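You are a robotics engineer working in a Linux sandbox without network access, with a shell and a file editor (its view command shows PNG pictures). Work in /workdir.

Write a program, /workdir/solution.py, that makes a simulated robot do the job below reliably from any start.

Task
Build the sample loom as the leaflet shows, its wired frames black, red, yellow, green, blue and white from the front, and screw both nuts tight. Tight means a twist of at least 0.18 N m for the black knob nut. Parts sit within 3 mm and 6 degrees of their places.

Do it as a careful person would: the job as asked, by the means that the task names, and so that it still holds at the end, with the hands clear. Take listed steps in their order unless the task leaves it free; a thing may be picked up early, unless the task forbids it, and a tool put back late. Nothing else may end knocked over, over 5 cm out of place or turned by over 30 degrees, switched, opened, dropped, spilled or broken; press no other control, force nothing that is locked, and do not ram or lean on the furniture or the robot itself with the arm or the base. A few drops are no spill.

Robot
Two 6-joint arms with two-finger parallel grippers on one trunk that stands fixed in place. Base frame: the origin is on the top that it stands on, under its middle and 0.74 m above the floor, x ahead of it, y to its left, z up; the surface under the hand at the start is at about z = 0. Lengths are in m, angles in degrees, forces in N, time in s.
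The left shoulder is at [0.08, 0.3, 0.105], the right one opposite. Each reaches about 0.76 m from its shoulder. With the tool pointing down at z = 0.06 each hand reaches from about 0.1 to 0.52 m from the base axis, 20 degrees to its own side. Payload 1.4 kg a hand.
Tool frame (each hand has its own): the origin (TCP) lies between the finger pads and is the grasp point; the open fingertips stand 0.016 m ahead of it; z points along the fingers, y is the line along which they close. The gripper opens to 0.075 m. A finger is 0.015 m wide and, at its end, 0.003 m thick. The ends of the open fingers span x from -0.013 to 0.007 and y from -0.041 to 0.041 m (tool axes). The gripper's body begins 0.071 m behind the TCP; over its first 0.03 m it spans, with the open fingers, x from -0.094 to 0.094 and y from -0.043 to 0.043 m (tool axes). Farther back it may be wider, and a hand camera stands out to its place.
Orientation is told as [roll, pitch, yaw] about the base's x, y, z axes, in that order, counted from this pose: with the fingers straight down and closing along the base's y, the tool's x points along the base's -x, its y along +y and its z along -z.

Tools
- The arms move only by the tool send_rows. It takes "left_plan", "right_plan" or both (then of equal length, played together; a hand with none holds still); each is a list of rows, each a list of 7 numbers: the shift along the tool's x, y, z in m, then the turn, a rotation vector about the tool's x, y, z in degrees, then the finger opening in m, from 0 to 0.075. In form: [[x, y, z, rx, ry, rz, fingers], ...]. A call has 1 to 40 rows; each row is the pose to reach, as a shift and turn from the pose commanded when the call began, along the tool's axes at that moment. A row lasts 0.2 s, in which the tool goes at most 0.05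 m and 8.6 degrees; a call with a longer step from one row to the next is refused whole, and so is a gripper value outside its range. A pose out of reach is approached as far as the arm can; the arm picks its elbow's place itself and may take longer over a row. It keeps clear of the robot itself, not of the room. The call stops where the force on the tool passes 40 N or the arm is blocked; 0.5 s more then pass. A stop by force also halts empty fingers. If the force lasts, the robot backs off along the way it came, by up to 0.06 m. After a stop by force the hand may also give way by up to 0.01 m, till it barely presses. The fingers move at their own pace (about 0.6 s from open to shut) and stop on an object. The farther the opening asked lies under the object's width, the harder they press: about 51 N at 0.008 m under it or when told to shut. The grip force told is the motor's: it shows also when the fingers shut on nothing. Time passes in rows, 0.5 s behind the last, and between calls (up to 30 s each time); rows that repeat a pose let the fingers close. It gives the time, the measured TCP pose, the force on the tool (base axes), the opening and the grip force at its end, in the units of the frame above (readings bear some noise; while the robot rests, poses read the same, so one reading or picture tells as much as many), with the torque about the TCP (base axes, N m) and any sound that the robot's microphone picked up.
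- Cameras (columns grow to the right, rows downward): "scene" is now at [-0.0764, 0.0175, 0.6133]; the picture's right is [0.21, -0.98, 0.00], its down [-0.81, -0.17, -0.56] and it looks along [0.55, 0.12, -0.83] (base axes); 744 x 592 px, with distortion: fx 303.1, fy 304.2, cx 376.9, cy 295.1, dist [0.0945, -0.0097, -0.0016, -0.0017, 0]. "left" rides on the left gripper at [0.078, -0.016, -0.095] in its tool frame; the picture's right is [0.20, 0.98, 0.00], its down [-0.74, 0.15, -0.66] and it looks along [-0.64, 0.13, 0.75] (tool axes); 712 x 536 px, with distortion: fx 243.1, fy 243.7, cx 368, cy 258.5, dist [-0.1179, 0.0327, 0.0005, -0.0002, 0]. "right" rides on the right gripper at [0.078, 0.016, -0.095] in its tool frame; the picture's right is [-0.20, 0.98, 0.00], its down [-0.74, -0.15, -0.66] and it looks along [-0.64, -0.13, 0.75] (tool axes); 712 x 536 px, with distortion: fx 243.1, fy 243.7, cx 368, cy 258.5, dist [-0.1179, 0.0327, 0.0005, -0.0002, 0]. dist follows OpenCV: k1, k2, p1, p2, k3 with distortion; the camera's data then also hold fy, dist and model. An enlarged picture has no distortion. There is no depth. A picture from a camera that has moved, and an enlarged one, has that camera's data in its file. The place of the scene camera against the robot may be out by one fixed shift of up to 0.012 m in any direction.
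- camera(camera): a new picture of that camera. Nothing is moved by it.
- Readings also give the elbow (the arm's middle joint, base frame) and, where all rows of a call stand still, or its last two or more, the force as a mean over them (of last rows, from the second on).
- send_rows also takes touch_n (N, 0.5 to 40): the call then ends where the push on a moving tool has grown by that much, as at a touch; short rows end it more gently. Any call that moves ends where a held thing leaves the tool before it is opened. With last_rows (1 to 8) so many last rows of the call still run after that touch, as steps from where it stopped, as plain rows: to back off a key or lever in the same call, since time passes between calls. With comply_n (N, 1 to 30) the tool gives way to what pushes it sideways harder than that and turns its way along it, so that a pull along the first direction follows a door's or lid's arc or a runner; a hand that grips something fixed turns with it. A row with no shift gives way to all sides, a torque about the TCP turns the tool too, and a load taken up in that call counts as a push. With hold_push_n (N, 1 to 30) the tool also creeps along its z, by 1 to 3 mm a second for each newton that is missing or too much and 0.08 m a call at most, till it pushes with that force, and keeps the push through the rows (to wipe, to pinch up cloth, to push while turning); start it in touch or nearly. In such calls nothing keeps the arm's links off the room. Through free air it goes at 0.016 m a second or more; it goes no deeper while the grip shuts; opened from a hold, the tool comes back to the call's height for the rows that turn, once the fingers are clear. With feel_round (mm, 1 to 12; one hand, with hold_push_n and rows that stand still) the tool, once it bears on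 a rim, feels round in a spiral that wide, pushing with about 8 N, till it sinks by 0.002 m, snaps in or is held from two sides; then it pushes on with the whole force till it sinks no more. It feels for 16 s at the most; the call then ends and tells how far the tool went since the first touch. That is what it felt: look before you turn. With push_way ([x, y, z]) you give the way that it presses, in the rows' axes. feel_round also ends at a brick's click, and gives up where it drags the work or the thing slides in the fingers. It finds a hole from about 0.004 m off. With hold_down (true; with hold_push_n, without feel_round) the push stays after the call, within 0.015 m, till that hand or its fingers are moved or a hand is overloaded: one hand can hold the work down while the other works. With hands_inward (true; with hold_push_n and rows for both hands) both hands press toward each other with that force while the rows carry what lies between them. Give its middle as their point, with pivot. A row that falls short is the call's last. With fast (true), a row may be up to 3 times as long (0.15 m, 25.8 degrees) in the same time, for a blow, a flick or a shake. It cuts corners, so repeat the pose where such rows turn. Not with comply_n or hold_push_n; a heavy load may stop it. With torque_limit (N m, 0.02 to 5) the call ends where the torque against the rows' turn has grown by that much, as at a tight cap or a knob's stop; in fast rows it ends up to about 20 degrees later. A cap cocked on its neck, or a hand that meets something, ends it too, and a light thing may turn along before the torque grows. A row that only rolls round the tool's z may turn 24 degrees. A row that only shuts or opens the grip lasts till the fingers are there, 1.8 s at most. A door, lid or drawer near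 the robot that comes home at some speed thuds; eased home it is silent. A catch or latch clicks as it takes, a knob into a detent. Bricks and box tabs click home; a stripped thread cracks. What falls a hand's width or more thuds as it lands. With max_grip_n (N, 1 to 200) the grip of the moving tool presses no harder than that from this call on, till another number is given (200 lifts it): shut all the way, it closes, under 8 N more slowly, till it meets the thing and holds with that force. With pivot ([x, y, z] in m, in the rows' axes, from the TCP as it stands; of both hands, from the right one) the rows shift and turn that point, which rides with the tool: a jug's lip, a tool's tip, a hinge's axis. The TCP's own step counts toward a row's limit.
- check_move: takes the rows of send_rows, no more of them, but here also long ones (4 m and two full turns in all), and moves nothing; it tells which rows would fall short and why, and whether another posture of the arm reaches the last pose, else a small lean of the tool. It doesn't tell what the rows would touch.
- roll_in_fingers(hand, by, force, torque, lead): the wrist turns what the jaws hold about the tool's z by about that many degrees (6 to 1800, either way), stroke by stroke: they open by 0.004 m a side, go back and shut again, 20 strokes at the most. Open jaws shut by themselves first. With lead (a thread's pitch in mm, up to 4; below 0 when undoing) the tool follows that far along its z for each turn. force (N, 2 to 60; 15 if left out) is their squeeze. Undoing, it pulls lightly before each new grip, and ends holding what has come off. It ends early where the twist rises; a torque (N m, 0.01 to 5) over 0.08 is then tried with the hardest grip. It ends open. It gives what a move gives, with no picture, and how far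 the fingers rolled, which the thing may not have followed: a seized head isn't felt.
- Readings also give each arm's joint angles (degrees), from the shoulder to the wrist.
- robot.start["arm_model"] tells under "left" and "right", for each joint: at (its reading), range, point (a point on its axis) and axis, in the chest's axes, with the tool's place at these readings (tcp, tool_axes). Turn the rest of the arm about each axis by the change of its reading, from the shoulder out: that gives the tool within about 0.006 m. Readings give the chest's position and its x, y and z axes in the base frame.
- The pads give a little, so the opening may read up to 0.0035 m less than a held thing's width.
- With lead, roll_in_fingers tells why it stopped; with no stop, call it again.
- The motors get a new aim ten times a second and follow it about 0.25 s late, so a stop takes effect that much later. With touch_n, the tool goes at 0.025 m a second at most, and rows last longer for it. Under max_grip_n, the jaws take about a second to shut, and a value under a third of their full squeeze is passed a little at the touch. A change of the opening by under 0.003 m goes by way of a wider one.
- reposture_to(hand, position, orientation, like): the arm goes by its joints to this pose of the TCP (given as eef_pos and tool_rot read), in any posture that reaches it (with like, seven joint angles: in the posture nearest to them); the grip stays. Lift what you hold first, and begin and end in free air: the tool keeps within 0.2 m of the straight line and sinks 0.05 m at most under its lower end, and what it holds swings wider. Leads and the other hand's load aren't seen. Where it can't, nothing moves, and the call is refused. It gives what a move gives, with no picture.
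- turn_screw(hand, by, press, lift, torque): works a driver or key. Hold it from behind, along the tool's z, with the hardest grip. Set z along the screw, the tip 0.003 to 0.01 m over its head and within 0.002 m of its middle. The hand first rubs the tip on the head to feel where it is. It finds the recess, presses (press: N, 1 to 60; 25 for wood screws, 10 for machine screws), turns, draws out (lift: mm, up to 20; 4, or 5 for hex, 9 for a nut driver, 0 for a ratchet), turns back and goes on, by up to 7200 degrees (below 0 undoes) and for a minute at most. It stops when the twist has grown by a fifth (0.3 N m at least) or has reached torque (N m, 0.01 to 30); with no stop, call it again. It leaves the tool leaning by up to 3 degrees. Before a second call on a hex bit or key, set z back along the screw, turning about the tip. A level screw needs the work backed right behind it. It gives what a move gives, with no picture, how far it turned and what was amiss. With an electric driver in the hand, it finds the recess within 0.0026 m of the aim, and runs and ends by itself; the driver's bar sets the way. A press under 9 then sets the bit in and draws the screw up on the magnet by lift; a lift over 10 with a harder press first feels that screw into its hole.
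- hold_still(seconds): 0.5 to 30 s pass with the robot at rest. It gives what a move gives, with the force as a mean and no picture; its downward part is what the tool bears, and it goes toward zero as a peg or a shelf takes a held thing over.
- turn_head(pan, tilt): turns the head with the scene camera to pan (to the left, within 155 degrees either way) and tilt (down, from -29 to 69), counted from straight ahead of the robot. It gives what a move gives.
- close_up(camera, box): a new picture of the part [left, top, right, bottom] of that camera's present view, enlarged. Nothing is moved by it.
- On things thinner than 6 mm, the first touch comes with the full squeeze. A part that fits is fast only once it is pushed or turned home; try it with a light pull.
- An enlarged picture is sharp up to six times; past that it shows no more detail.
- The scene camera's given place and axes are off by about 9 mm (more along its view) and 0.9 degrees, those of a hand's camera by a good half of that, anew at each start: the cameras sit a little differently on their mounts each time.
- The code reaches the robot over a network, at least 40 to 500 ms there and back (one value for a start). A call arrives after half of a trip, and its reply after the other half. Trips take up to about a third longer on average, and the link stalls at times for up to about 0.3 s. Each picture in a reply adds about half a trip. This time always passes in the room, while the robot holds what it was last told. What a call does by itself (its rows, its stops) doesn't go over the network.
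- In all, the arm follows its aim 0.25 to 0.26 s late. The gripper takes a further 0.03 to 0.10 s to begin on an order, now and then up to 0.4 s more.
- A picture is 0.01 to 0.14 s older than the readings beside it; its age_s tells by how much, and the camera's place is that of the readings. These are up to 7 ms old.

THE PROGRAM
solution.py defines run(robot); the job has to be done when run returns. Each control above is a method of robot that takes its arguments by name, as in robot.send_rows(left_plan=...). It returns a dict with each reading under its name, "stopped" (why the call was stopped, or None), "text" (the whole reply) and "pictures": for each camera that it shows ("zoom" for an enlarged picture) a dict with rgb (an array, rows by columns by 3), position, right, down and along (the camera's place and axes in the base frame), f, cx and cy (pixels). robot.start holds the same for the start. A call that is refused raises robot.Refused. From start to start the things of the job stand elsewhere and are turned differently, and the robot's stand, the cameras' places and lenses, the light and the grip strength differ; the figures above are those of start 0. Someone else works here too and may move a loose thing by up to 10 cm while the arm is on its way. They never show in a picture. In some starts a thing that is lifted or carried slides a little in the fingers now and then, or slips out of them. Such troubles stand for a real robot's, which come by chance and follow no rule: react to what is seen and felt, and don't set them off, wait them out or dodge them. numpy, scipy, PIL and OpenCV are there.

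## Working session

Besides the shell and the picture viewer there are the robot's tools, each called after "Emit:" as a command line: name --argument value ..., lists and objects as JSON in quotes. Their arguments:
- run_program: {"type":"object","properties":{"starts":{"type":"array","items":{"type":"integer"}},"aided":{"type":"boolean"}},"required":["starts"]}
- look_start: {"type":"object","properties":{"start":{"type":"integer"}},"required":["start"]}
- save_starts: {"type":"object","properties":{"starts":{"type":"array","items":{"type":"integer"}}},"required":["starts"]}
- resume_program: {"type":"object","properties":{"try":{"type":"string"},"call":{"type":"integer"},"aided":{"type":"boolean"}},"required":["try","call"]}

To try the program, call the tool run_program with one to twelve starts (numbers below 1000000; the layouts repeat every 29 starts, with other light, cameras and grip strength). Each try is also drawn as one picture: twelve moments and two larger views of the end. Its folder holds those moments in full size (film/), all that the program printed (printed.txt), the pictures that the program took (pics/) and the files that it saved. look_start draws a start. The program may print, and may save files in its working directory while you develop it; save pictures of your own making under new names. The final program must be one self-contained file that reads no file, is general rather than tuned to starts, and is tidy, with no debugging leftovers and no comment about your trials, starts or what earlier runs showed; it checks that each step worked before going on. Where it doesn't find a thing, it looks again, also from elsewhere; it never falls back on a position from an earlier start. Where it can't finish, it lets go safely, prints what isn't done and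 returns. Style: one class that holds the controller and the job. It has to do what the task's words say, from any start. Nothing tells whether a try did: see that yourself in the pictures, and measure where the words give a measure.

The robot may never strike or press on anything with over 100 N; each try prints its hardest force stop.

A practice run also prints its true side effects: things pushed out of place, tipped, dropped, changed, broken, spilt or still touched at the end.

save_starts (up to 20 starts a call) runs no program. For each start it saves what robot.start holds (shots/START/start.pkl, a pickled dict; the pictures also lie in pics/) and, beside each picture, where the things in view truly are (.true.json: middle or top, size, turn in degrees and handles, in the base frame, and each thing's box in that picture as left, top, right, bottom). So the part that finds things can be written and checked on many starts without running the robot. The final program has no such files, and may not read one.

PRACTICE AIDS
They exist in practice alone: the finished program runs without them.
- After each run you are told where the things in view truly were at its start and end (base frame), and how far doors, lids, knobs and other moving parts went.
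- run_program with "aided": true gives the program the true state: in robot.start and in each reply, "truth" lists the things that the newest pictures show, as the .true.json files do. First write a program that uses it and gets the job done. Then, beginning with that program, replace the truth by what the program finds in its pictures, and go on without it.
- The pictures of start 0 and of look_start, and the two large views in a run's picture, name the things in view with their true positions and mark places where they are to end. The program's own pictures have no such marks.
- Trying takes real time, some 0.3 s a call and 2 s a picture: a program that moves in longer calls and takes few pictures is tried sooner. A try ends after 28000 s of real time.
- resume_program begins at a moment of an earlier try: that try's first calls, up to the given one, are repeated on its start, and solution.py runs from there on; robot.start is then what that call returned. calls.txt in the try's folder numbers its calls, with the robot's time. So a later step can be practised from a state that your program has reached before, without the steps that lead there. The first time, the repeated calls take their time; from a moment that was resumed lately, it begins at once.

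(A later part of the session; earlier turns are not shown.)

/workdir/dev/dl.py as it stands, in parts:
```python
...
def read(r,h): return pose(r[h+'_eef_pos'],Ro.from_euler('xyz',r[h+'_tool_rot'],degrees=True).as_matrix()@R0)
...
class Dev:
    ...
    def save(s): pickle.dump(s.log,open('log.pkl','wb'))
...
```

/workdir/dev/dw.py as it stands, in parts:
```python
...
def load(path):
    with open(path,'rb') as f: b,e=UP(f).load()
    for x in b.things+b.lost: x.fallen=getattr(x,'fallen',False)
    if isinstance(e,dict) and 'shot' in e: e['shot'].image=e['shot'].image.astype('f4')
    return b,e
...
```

```bash
cd /workdir; cat > dev/chk34.py <<'E'
import numpy as np
# end truth of batch 034, typed from the tool's reply: base(x,y,yaw); sides; red yellow green blue black white; cloth; bars; rail; nuts
D={
210:[(.385,.029,-93),(.39,.1),(.382,-.042),(.362,.03),(.378,.03),(.393,.03),(.409,.028),(.343,.031),(.427,.026),(.306,.033),(.496,.022),(.275,.035),(.386,.029),(.38,-.072),(.391,.13)],
211:[(.345,.128,-91),(.346,.199),(.344,.057),(.321,.129),(.337,.128),(.353,.127),(.369,.128),(.303,.128),(.387,.128),(.266,.129),(.456,.126),(.235,.13),(.345,.129),(.343,.027),(.346,.229)],
212:[(.365,.04,-90),(.365,.111),(.366,-.031),(.341,.039),(.357,.04),(.373,.04),(.389,.041),(.324,.04),(.407,.04),(.286,.039),(.476,.04),(.255,.04),(.366,.039),(.365,-.061),(.365,.141)],
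213:[(.39,.105,-91),(.391,.176),(.39,.034),(.366,.106),(.382,.106),(.399,.105),(.414,.106),(.348,.107),(.432,.106),(.311,.106),(.501,.105),(.279,.106),(.39,.105),(.389,.004),(.391,.206)],
214:[(.38,.001,-92),(.382,.073),(.378,-.07),(.356,.001),(.372,.001),(.388,0),(.404,0),(.338,.002),(.422,-.001),(.3,.004),(.491,-.002),(.269,.006),(.38,.002),(.376,-.099),(.384,.102)],
215:[(.381,.138,-89),(.381,.209),(.383,.067),(.358,.139),(.374,.138),(.39,.138),(.406,.139),(.34,.138),(.424,.14),(.302,.136),(.493,.139),(.271,.136),(.382,.139),(.383,.037),(.38,.239)],
216:[(.348,.145,-93),(.352,.217),(.345,.074),(.324,.146),(.34,.147),(.357,.146),(.372,.146),(.307,.149),(.39,.144),(.268,.149),(.459,.14),(.237,.151),(.347,.146),(.343,.045),(.353,.246)],
217:[(.349,.25,-88),(.348,.321),(.352,.179),(.326,.249),(.342,.25),(.358,.249),(.373,.251),(.308,.249),(.392,.252),(.27,.247),(.46,.253),(.239,.246),(.349,.25),(.352,.149),(.346,.351)],
218:[(.336,.084,-88),(.334,.155),(.339,.013),(.313,.082),(.328,.083),(.344,.083),(.36,.084),(.294,.082),(.379,.085),(.256,.081),(.448,.088),(.226,.081),(.336,.083),(.339,-.017),(.333,.185)],
219:[(.375,.053,-91),(.376,.124),(.374,-.018),(.351,.053),(.367,.053),(.383,.053),(.399,.053),(.333,.053),(.417,.052),(.295,.054),(.486,.053),(.264,.054),(.375,.053),(.374,-.048),(.376,.154)]}
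S=np.array([(0,71),(0,-71),(-24,0),(-8,0),(8,0),(24,0),(-42,0),(42,0),(-80,0),(111,0),(-111,0),(0,0),(0,-101),(0,101)])
N='sideL sideR red yellow green blue black white cloth barR barF rail nutR nutL'.split()
for k,v in D.items():
    x,y,a=v[0]; a=np.radians(a+90); R=np.array([[np.cos(a),-np.sin(a)],[np.sin(a),np.cos(a)]])
    e=(np.array(v[1:])-[x,y])*1000@R-S; n=np.linalg.norm(e,axis=1)
    print(k,'worst %.1f mm'%n.max(),N[n.argmax()])
E
python3 dev/chk34.py
cat > dev/warpchk.py <<'E'
# crops that show the rear of the loom after the rear bar has gone in, from the programs' own pictures
import sys,glob,json,re,cv2,numpy as np
B={210:(.385,.029,-3),211:(.345,.128,-1),212:(.365,.04,0),213:(.39,.105,-1),214:(.38,.001,-2),215:(.381,.138,1),216:(.348,.145,-3),217:(.349,.25,2),218:(.336,.084,2),219:(.375,.053,-1)}
tiles=[]
for s,(x,y,a) in B.items():
    a=np.radians(a); R=np.array([[np.cos(a),-np.sin(a),0],[np.sin(a),np.cos(a),0],[0,0,1]])
    P=np.array([(80,yy,51) for yy in (-82.6,-62.3,0,62.3,82.6)])/1000@R.T+[x,y,0]
    fs=sorted(glob.glob(f'/workdir/runs/034_start{s}/pics/*_zoom.json'),key=lambda f:int(re.findall(r'(\d+)_zoom',f)[0]))
    best=None
    for f in fs[len(fs)//2:]:
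        j=json.load(open(f)); C=np.c_[j['right'],j['down'],j['along']]; pos=np.array(j['position'])
        if pos[2]>0.5: continue
        L=(P-pos)@C
        if (L[:,2]<0.03).any(): continue
        uv=L[:,:2]/L[:,2:]*j['f']+[j['cx'],j['cy']]
        if not ((uv[1:4]>0)&(uv[1:4]<[712,536])).all(): continue
        im=cv2.imread(f.replace('.json','.png')); b,g,r=[im[...,i].astype(float) for i in range(3)]
        n=((b>0.92*g)&(r>1.15*g)&(r<1.8*g)&(g>25)).sum()
        k=int(re.findall(r'(\d+)_zoom',f)[0])
        sc=min(n,6000)+3*k
        if best is None or sc>best[0]: best=(sc,im,k,n)
    im=cv2.resize(best[1],(400,300)); cv2.putText(im,f'{s} call {best[2]}',(4,18),0,0.6,(0,255,255),2); tiles.append(im)
tiles+=[0*im]*2
cv2.imwrite('/workdir/dev/a.png',np.vstack([np.hstack(tiles[i:i+4]) for i in (0,4,8)]))
E
python3 dev/warpchk.py
```

```text
210 worst 1.4 mm green
211 worst 1.1 mm cloth
212 worst 1.4 mm rail
213 worst 1.9 mm barR
214 worst 1.1 mm sideL
215 worst 1.7 mm red
216 worst 2.3 mm blue
217 worst 1.6 mm green
218 worst 1.5 mm red
219 worst 1.9 mm barR
```

View /workdir/dev/a.png

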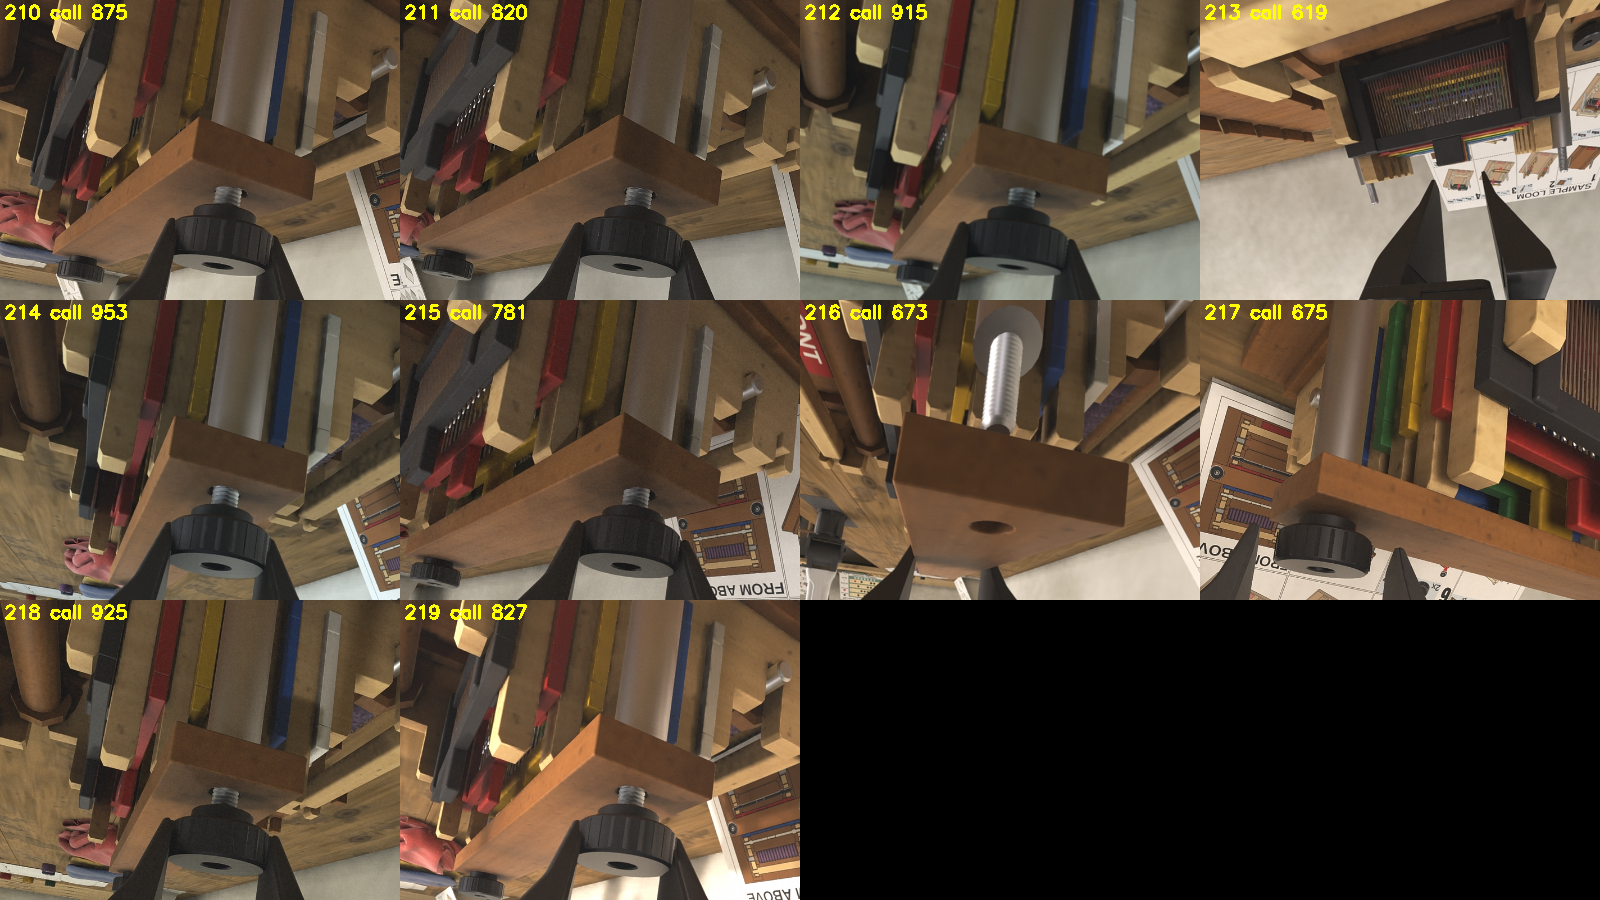

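```bash
cd /workdir; cat > dev/warpchk2.py <<'E'
# last pictures before the white frame goes in that show most purple
import sys,glob,json,re,cv2,numpy as np
B={210:(.385,.029,-3),211:(.345,.128,-1),212:(.365,.04,0),213:(.39,.105,-1),214:(.38,.001,-2),215:(.381,.138,1),218:(.336,.084,2),219:(.375,.053,-1)}
tiles=[]
for s,(x,y,a) in B.items():
    rows=[]
    for f in sorted(glob.glob(f'/workdir/runs/034_start{s}/pics/*_zoom.json'),key=lambda f:int(re.findall(r'(\d+)_zoom',f)[0])):
        j=json.load(open(f)); pos=np.array(j['position']); k=int(re.findall(r'(\d+)_zoom',f)[0])
        if pos[2]<0.5 or j['f']<900: continue
        im=cv2.imread(f.replace('.json','.png')); b,g,r=[im[...,i].astype(float) for i in range(3)]
        blue=((b>1.15*r)&(b>40)).sum()
        rows.append((k,f,blue))
    print(s,len(rows))
    np.save(f'/tmp/r{s}.npy',np.array(rows,object),allow_pickle=True)
E
python3 dev/warpchk2.py; python3 - <<'E'
import cv2,numpy as np,glob
tiles=[]
for s in (210,211,212,213,214,215,218,219):
    fs=sorted(glob.glob(f'/workdir/runs/034_start{s}/film/*.png'))
    print(s,[f.split('/')[-1] for f in fs][5:9], cv2.imread(fs[0]).shape)
E
```

```text
210 104
211 97
212 117
213 110
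214 110
215 99
218 108
219 101
210 ['05_440s.png', '06_607s.png', '07_830s.png', '08_1091s.png'] (400, 640, 3)
211 ['05_348s.png', '06_429s.png', '07_599s.png', '08_820s.png'] (400, 640, 3)
212 ['05_363s.png', '06_456s.png', '07_628s.png', '08_866s.png'] (400, 640, 3)
213 ['05_364s.png', '06_551s.png', '07_763s.png', '08_1005s.png'] (400, 640, 3)
214 ['05_398s.png', '06_615s.png', '07_847s.png', '08_1056s.png'] (400, 640, 3)
215 ['05_391s.png', '06_540s.png', '07_741s.png', '08_1015s.png'] (400, 640, 3)
218 ['05_418s.png', '06_581s.png', '07_806s.png', '08_1103s.png'] (400, 640, 3)
219 ['05_358s.png', '06_510s.png', '07_700s.png', '08_962s.png'] (400, 640, 3)
```

```bash
cd /workdir; cat > dev/warpchk2.py <<'E'
# for each try, the last head-camera close-up of the loom in which the warp beam is not yet hidden by frames
import sys,glob,json,re,cv2,numpy as np
B={210:(.385,.029,-3),211:(.345,.128,-1),212:(.365,.04,0),213:(.39,.105,-1),214:(.38,.001,-2),215:(.381,.138,1),218:(.336,.084,2),219:(.375,.053,-1)}
tiles=[]
for s,(x,y,a) in B.items():
    best=None; rows=[]
    for f in sorted(glob.glob(f'/workdir/runs/034_start{s}/pics/*_zoom.json'),key=lambda f:int(re.findall(r'(\d+)_zoom',f)[0])):
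        j=json.load(open(f)); pos=np.array(j['position']); k=int(re.findall(r'(\d+)_zoom',f)[0])
        if pos[2]<0.5 or j['f']<700: continue
        C=np.c_[j['right'],j['down'],j['along']]; L=(np.array([x+.08,y,.051])-pos)@C
        u,v=(L[:2]/L[2]*j['f']+[j['cx'],j['cy']]).astype(int)
        if not(150<u<594 and 40<v<550): continue
        im=cv2.imread(f.replace('.json','.png')); w=int(j['f']*0.11/L[2]); h=int(w*.6)
        c=cv2.getRectSubPix(im,(2*w,2*h),(float(u),float(v))); c=cv2.resize(c,(400,240))
        b,g,r=[c[90:150,120:280,i].astype(float) for i in range(3)]
        n=((b>0.88*g)&(r>1.15*g)&(r<1.7*g)&(g>25)).sum()
        rows.append((k,n,c))
    top=max(n for k,n,c in rows)
    k,n,c=[r for r in rows if r[1]>0.45*top][-1]
    cv2.putText(c,f'{s} call {k}',(4,18),0,0.6,(0,255,255),2); tiles.append(c)
cv2.imwrite('/workdir/dev/a.png',np.vstack([np.hstack(tiles[i:i+4]) for i in (0,4)]))
E
python3 dev/warpchk2.py
```

```text
(no output)
```

View /workdir/dev/a.png

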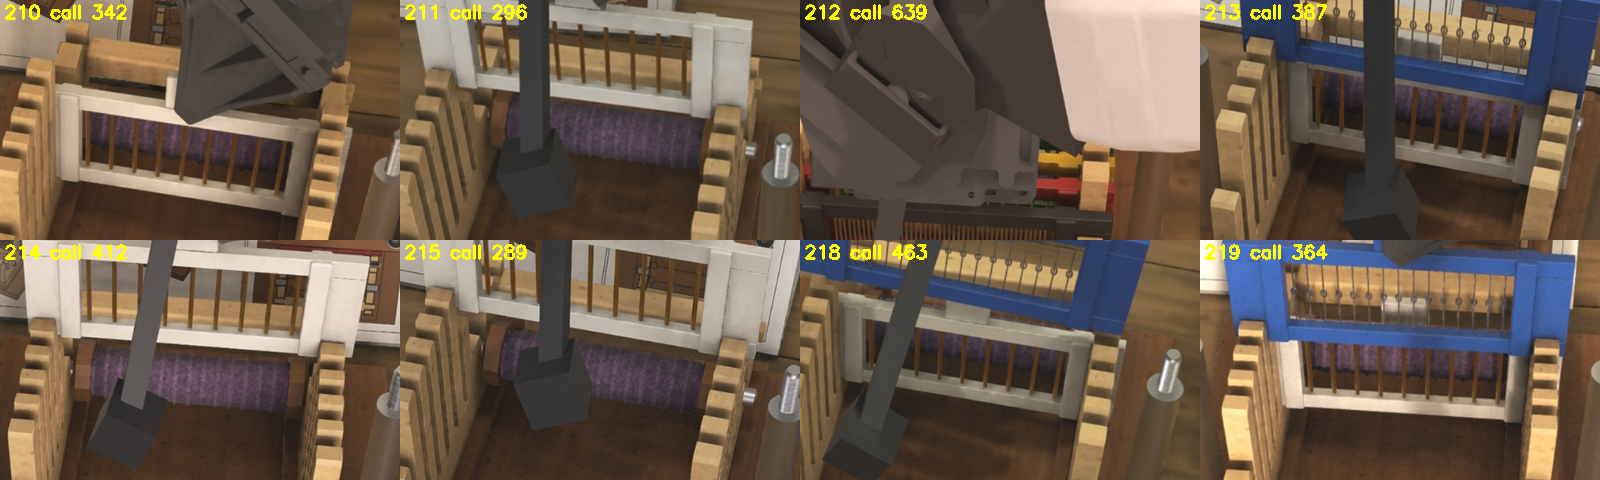

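```bash
cd /workdir; cat > dev/seq.py <<'E'
import sys,glob,json,re,cv2,numpy as np
run,a,b,which,n=sys.argv[1],int(sys.argv[2]),int(sys.argv[3]),sys.argv[4],int(sys.argv[5])
tiles=[]
for f in sorted(glob.glob(f'/workdir/runs/{run}/pics/*_zoom.json'),key=lambda f:int(re.findall(r'(\d+)_zoom',f)[0])):
    k=int(re.findall(r'(\d+)_zoom',f)[0]); j=json.load(open(f))
    if a<=k<=b and (j['position'][2]>0.5)==(which=='head'):
        im=cv2.resize(cv2.imread(f.replace('.json','.png')),(320,250)); cv2.putText(im,str(k),(4,18),0,0.6,(0,255,255),2); tiles.append(im)
print(len(tiles))
tiles=[tiles[i] for i in np.unique(np.linspace(0,len(tiles)-1,n).astype(int))]
tiles+=[0*tiles[0]]*(-len(tiles)%5)
cv2.imwrite('/workdir/dev/a.png',np.vstack([np.hstack(tiles[i:i+5]) for i in range(0,len(tiles),5)]))
E
python3 dev/seq.py 034_start212 110 390 head 25
```

```text
39
```

View /workdir/dev/a.png

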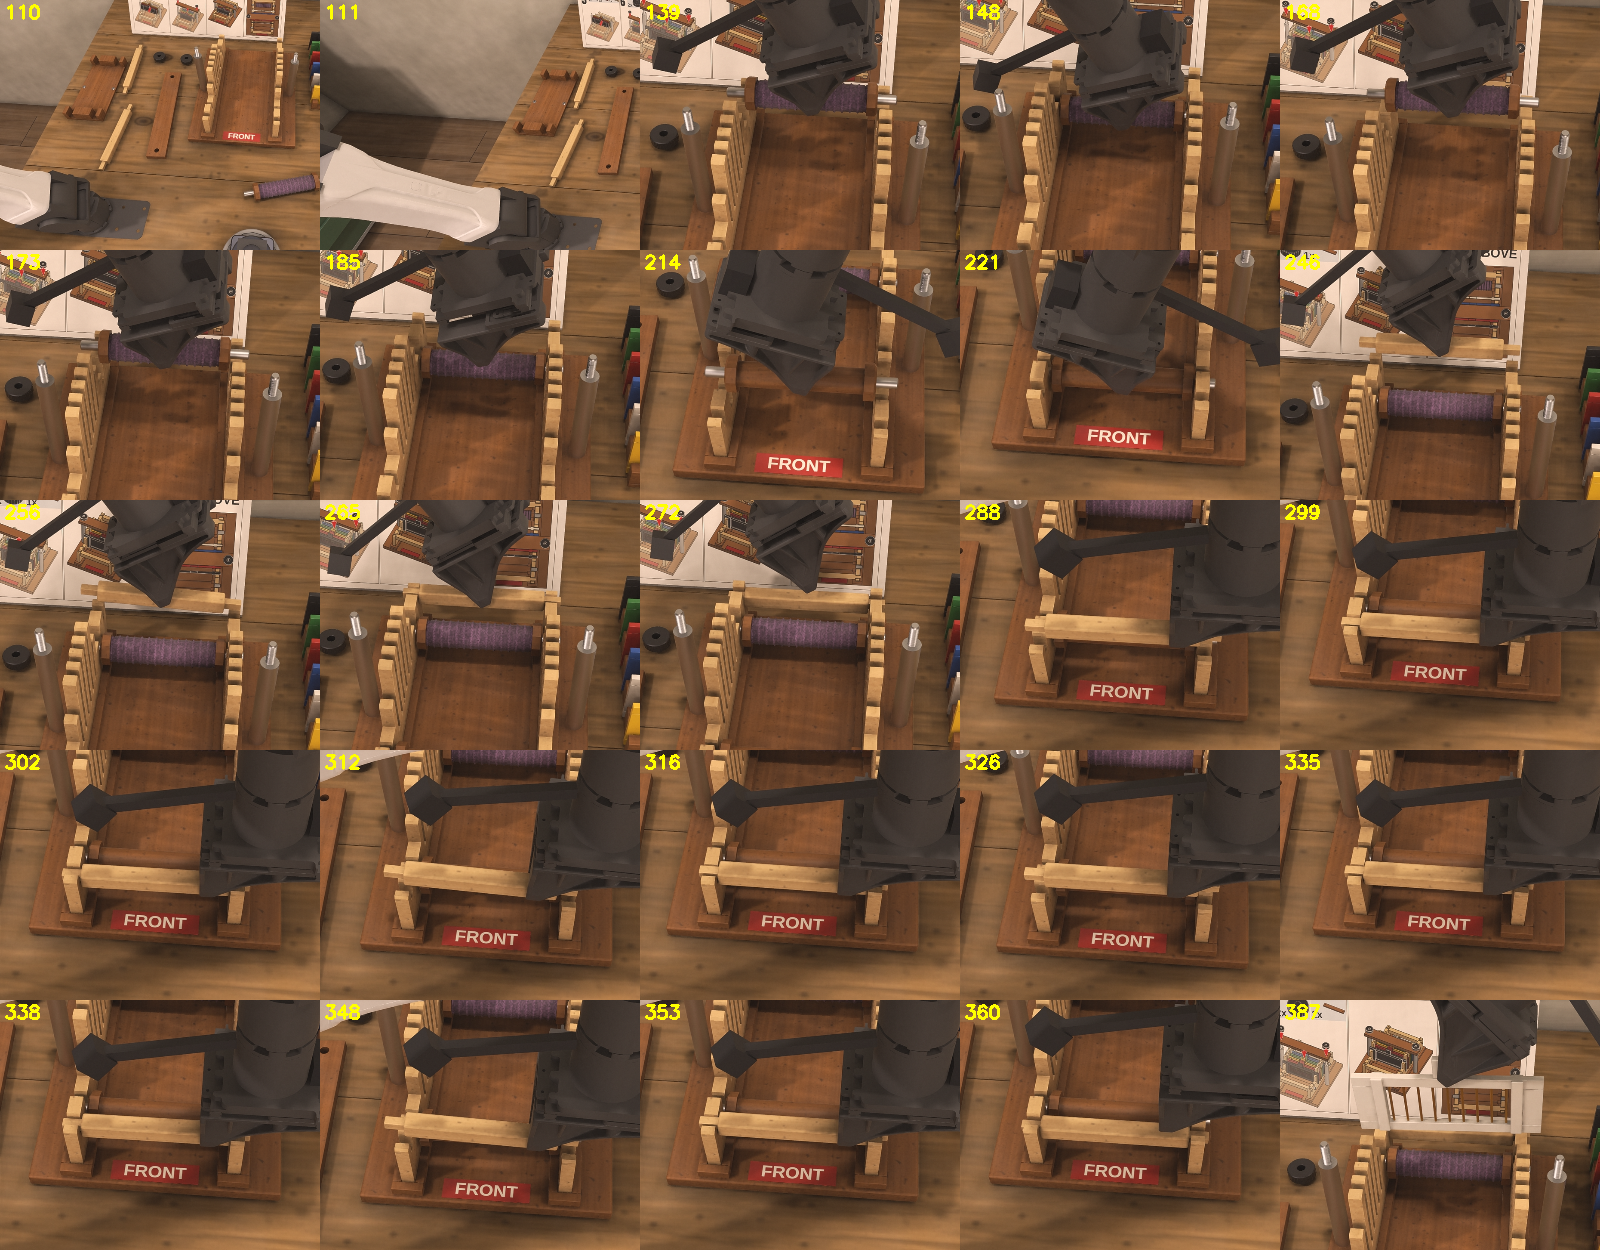

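```bash
cd /workdir; grep -n -i -E 'twist|tight' dev/dw.py | head; grep -i -E 'twist|tight' runs/033_start200/printed.txt | tail -30 | cut -c1-200
```

```text
105:    def twist(s,job):
106:        r=super().twist(job); s.log('  twist %.2f'%r); return r
 826 1259.5   twist 0.03
 834 1272.3   twist 0.18
 835 1273.3   twist 0.28
 836 1274.2   twist 0.04
 842 1285.9   twist 0.17
 843 1286.7   twist 0.18
 844 1287.6   twist 0.09
 852 1299.7   twist 0.38
 853 1300.5   twist 0.36
 854 1301.3   twist 0.44
 990 1561.6   twist 0.08
 991 1562.5   twist 0.06
 999 1575.0   twist 0.09
1000 1575.8   twist -0.01
1006 1587.7   twist 0.05
1007 1588.6   twist 0.05
1015 1600.4   twist 0.05
1016 1601.3   twist 0.04
1022 1612.3   twist 0.12
1023 1613.1   twist 0.14
1031 1626.0   twist 0.23
1032 1626.8   twist 0.30
1033 1627.6   twist 0.05
1039 1639.9   twist 0.35
1040 1640.8   twist 0.40
1041 1641.7   twist 0.22
1042 1642.5   twist 0.19
1043 1643.3   twist 0.25
1044 1644.2   twist 0.27
1045 1645.0   twist 0.41
```

```bash
cd /workdir; python3 - <<'E'
import glob,re
for d in sorted(glob.glob('runs/033_*')):
    rows=[(int(m[1]),float(m[2])) for m in re.finditer(r'(\d+) +[\d.]+ +twist (-?[\d.]+)',open(d+'/printed.txt').read())]
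    out='';last=None
    for k,t in rows:
        out+=('' if last is None else '\n      ' if k-last>60 else ' | ' if k-last>1 else ' ')+'%d'%round(t*100); last=k
    print(d[-3:],' ',out)
E
sed -n '/^ 1022 /,/^ 1047 /p;/^1022 /,/^1047 /p' runs/033_start200/printed.txt | cut -c1-220 | head -60
```

```text
200   7 -3 | 7 5 | 8 7 | 4 3 | 18 28 4 | 17 18 9 | 38 36 44
      8 6 | 9 -1 | 5 5 | 5 4 | 12 14 | 23 30 5 | 35 40 22 19 25 27 41
201   3 6 | 0 5 | 5 0 | 23 8 | 21 16 | 29 13 | 12 20 21 -1 | 44 21 22 26 35 27 27 56
      7 5 | 7 0 | 7 7 | 21 14 | 15 20 29 46 33 49
202   9 7 | 8 6 | 3 -1 | 2 -2 | 9 3 | 35 12 | 16 17 | 20 19 26 25 36 54 40
      9 6 | 0 2 | 2 2 | 8 13 | 21 32 33 42 54
203   4 6 | 0 4 | 8 4 | 10 8 | 19 7 | 29 22 30 30 60 48
      8 4 | 8 9 | 3 4 | 22 14 | 22 27 27 33 33 36 37 62
204   5 5 | 5 3 | 5 -1 | 5 2 | 7 19 11 | 15 19 20 37 30 35 51
      5 8 | 4 0 | 6 0 | 20 22 23 24 43 29 42
205   6 6 | 7 4 | 5 3 | 5 9 | 40 36
      7 5 | 6 9 | 30 34 38 46
206   5 6 | 2 2 | 4 7 | 1 6 | 4 0 | 19 21 25 12 | 57 60
      5 6 | 6 4 | 2 6 | 21 27 19 42 14 34 35 43
207   4 -4 | 5 2 | 9 6 | 6 8 | 22 32 27 20 28 43 37
      3 3 | 4 5 | 4 9 | 33 2 | 23 30 24 32 31 33 47 26 14 22 32 48
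208   -1 2 | 9 5 | 4 3 | 8 6 | 22 20 30 30 35 55 43
      7 4 | -1 2 | 5 2 | 21 21 29 19 31 48 35 66
209   8 6 | 5 6 | 8 7 | 8 -1 | 6 -3 | 37 14 26 37
      3 7 | 4 -3 | 6 -1 | 4 6 | 25 23 29 37 31 36
1022 1612.3    . send_rows left 1  F [0.7, -1.7, 1.6] M [0.08, 0.1, 0.11] w 0.027 49.9 
1022 1612.3       behind [ 0.31 -0.68  0.94 -0.93 -0.72 -0.82]
1022 1612.3   twist 0.12
1023 1613.1    . send_rows left 1  F [0.7, -2.7, 2.9] M [0.12, 0.13, 0.13] w 0.027 49.3 
1023 1613.1       behind [ 0.34 -0.46  0.61 -0.56 -0.78 -0.79]
1023 1613.1   twist 0.14
1024 1614.5    . send_rows left 1 {'max_grip_n': 11} F [0.6, -0.3, 1.5] M [-0.11, -0.05, 0.0] w 0.0273 12.2 
1024 1614.5       behind [ 0.31 -0.38  0.52 -0.43 -0.68 -0.56]
1025 1618.4    . send_rows left 14  F [-1.5, 0.2, 0.2] M [0.09, -0.08, -0.02] w 0.0273 6.9 
1025 1618.4       behind [ 0.04  0.79 -0.92  0.19 -0.68 -0.45]
1026 1619.5    . send_rows left 1 {'max_grip_n': 200} F [-1.0, -0.1, -0.3] M [0.02, 0.0, 0.02] w 0.0435 0.0 
1026 1619.5       behind [ 0.04  0.43 -0.56  0.16 -0.66 -0.28]
1027 1623.1    . send_rows left 15  F [0.4, 1.5, -1.2] M [-0.02, -0.01, -0.01] w 0.0435 0.0 
1027 1623.1       behind [-0.18  0.72 -0.93  0.66  0.3   0.71]
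1028 1623.1   see left base+side+side+rail OK score 0.61 sup 0.62 n 366  [-1.2 -0.4 -0.0 | 0.00 0.12 -0.05] cpu 0.4
1028 1623.1   see left nut OK score 0.65 sup 0.65 n 113  [-0.0 0.0 0.4 | -0.01 -0.00 0.01] cpu 0.0
1029 1623.1   see scene base+side+side+rail OK score 0.58 sup 0.58 n 559  [0.1 0.1 -0.0 | -0.00 0.00 0.01] cpu 0.1
1029 1623.1   see scene nut OK score 0.62 sup 0.62 n 33  [0.0 0.0 0.0 | -0.00 -0.00 -0.00] cpu 0.0
1029 1623.1  lies nut [-0.5 100.9 151.5 | 0.23 -0.41 -0.00]
1030 1625.1    . send_rows left 1 {'max_grip_n': 200} F [-0.9, 2.1, 0.5] M [-0.1, -0.03, -0.07] w 0.0281 50.1 
1030 1625.1       behind [-0.17  0.66 -0.63  0.4   0.19  0.22]
1031 1626.0    . send_rows left 1  F [0.9, -1.7, 1.7] M [0.12, 0.1, 0.22] w 0.0281 49.8 
1031 1626.0       behind [ 0.47 -0.51  0.71 -0.71 -1.25 -1.39]
1031 1626.0   twist 0.23
1032 1626.8    . send_rows left 1  F [0.5, -1.7, 2.2] M [0.05, -0.05, 0.29] w 0.0278 50.2 
1032 1626.8       behind [ 0.32 -0.51  0.74 -0.67 -1.03 -1.45]
1032 1626.8   twist 0.30
1033 1627.6    . send_rows left 1  F [-0.3, -0.5, 1.1] M [-0.25, -0.12, 0.05] w 0.0273 49.9 
1033 1627.6       behind [ 0.12 -0.55  0.8  -0.54 -0.73 -1.2 ]
1033 1627.6   twist 0.05
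1034 1629.0    . send_rows left 1 {'max_grip_n': 11} F [0.7, -0.6, 1.3] M [-0.05, -0.05, -0.01] w 0.0278 12.2 
1034 1629.0       behind [ 0.17 -0.28  0.43 -0.07 -0.65 -0.84]
1035 1633.0    . send_rows left 14  F [-2.8, -0.9, 0.1] M [0.05, -0.1, -0.01] w 0.0275 7.1 
1035 1633.0       behind [ 0.43  0.59 -0.83  0.85  0.08 -0.3 ]
1036 1634.1    . send_rows left 1 {'max_grip_n': 200} F [-1.1, -0.2, -0.9] M [0.01, -0.02, 0.01] w 0.0426 0.0 
1036 1634.1       behind [ 0.01  0.6  -0.84  0.84  0.09 -0.27]
1037 1637.9    . send_rows left 15  F [-1.5, 0.9, -1.6] M [0.02, -0.02, 0.02] w 0.0426 0.1 
1037 1637.9       behind [-0.2   0.72 -0.95  0.67  0.33  0.17]
1038 1638.9    . send_rows left 1 {'max_grip_n': 200} F [-0.2, 1.4, -0.5] M [0.0, -0.02, -0.01] w 0.0284 50.3 
1038 1638.9       behind [-0.17  0.63 -0.86  0.59  0.26  0.27]
1039 1639.9    . send_rows left 1  F [1.3, -2.3, 2.3] M [0.36, 0.33, 0.34] w 0.0281 50.0 
1039 1639.9       behind [ 0.37 -0.52  0.66 -0.75 -0.77 -1.3 ]
1039 1639.9   twist 0.35
1040 1640.8    . send_rows left 1  F [0.6, -2.5, 2.8] M [0.25, 0.29, 0.39] w 0.0281 49.9 
1040 1640.8       behind [ 0.35 -0.48  0.65 -0.78 -0.77 -1.51]
1040 1640.8   twist 0.40
1041 1641.7    . send_rows left 1  F [-0.2, -2.3, 1.6] M [0.07, 0.07, 0.21] w 0.0278 49.7 
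1041 1641.7       behind [ 0.38 -0.25  0.31 -0.32 -0.74 -1.04]
1041 1641.7   twist 0.22
1042 1642.5    . send_rows left 1  F [2.0, -2.5, 2.2] M [0.1, 0.07, 0.17] w 0.0273 50.4 
1042 1642.5       behind [ 0.32 -0.26  0.41 -0.39 -0.56 -1.06]
1042 1642.5   twist 0.19
1043 1643.3    . send_rows left 1  F [0.6, -1.9, 2.4] M [0.14, 0.14, 0.24] w 0.027 49.8 
1043 1643.3       behind [ 0.23 -0.34  0.38 -0.2  -0.61 -0.87]
1043 1643.3   twist 0.25
1044 1644.2    . send_rows left 1  F [0.5, -2.0, 1.8] M [-0.02, 0.13, 0.26] w 0.0267 50.0 
1044 1644.2       behind [ 0.39 -0.45  0.43 -0.31 -1.16 -1.85]
1044 1644.2   twist 0.27
1045 1645.0    . send_rows left 1  F [0.6, -2.1, 2.7] M [0.04, 0.19, 0.4] w 0.0267 50.4 
1045 1645.0       behind [ 0.34 -0.51  0.55 -0.41 -1.07 -1.89]
```

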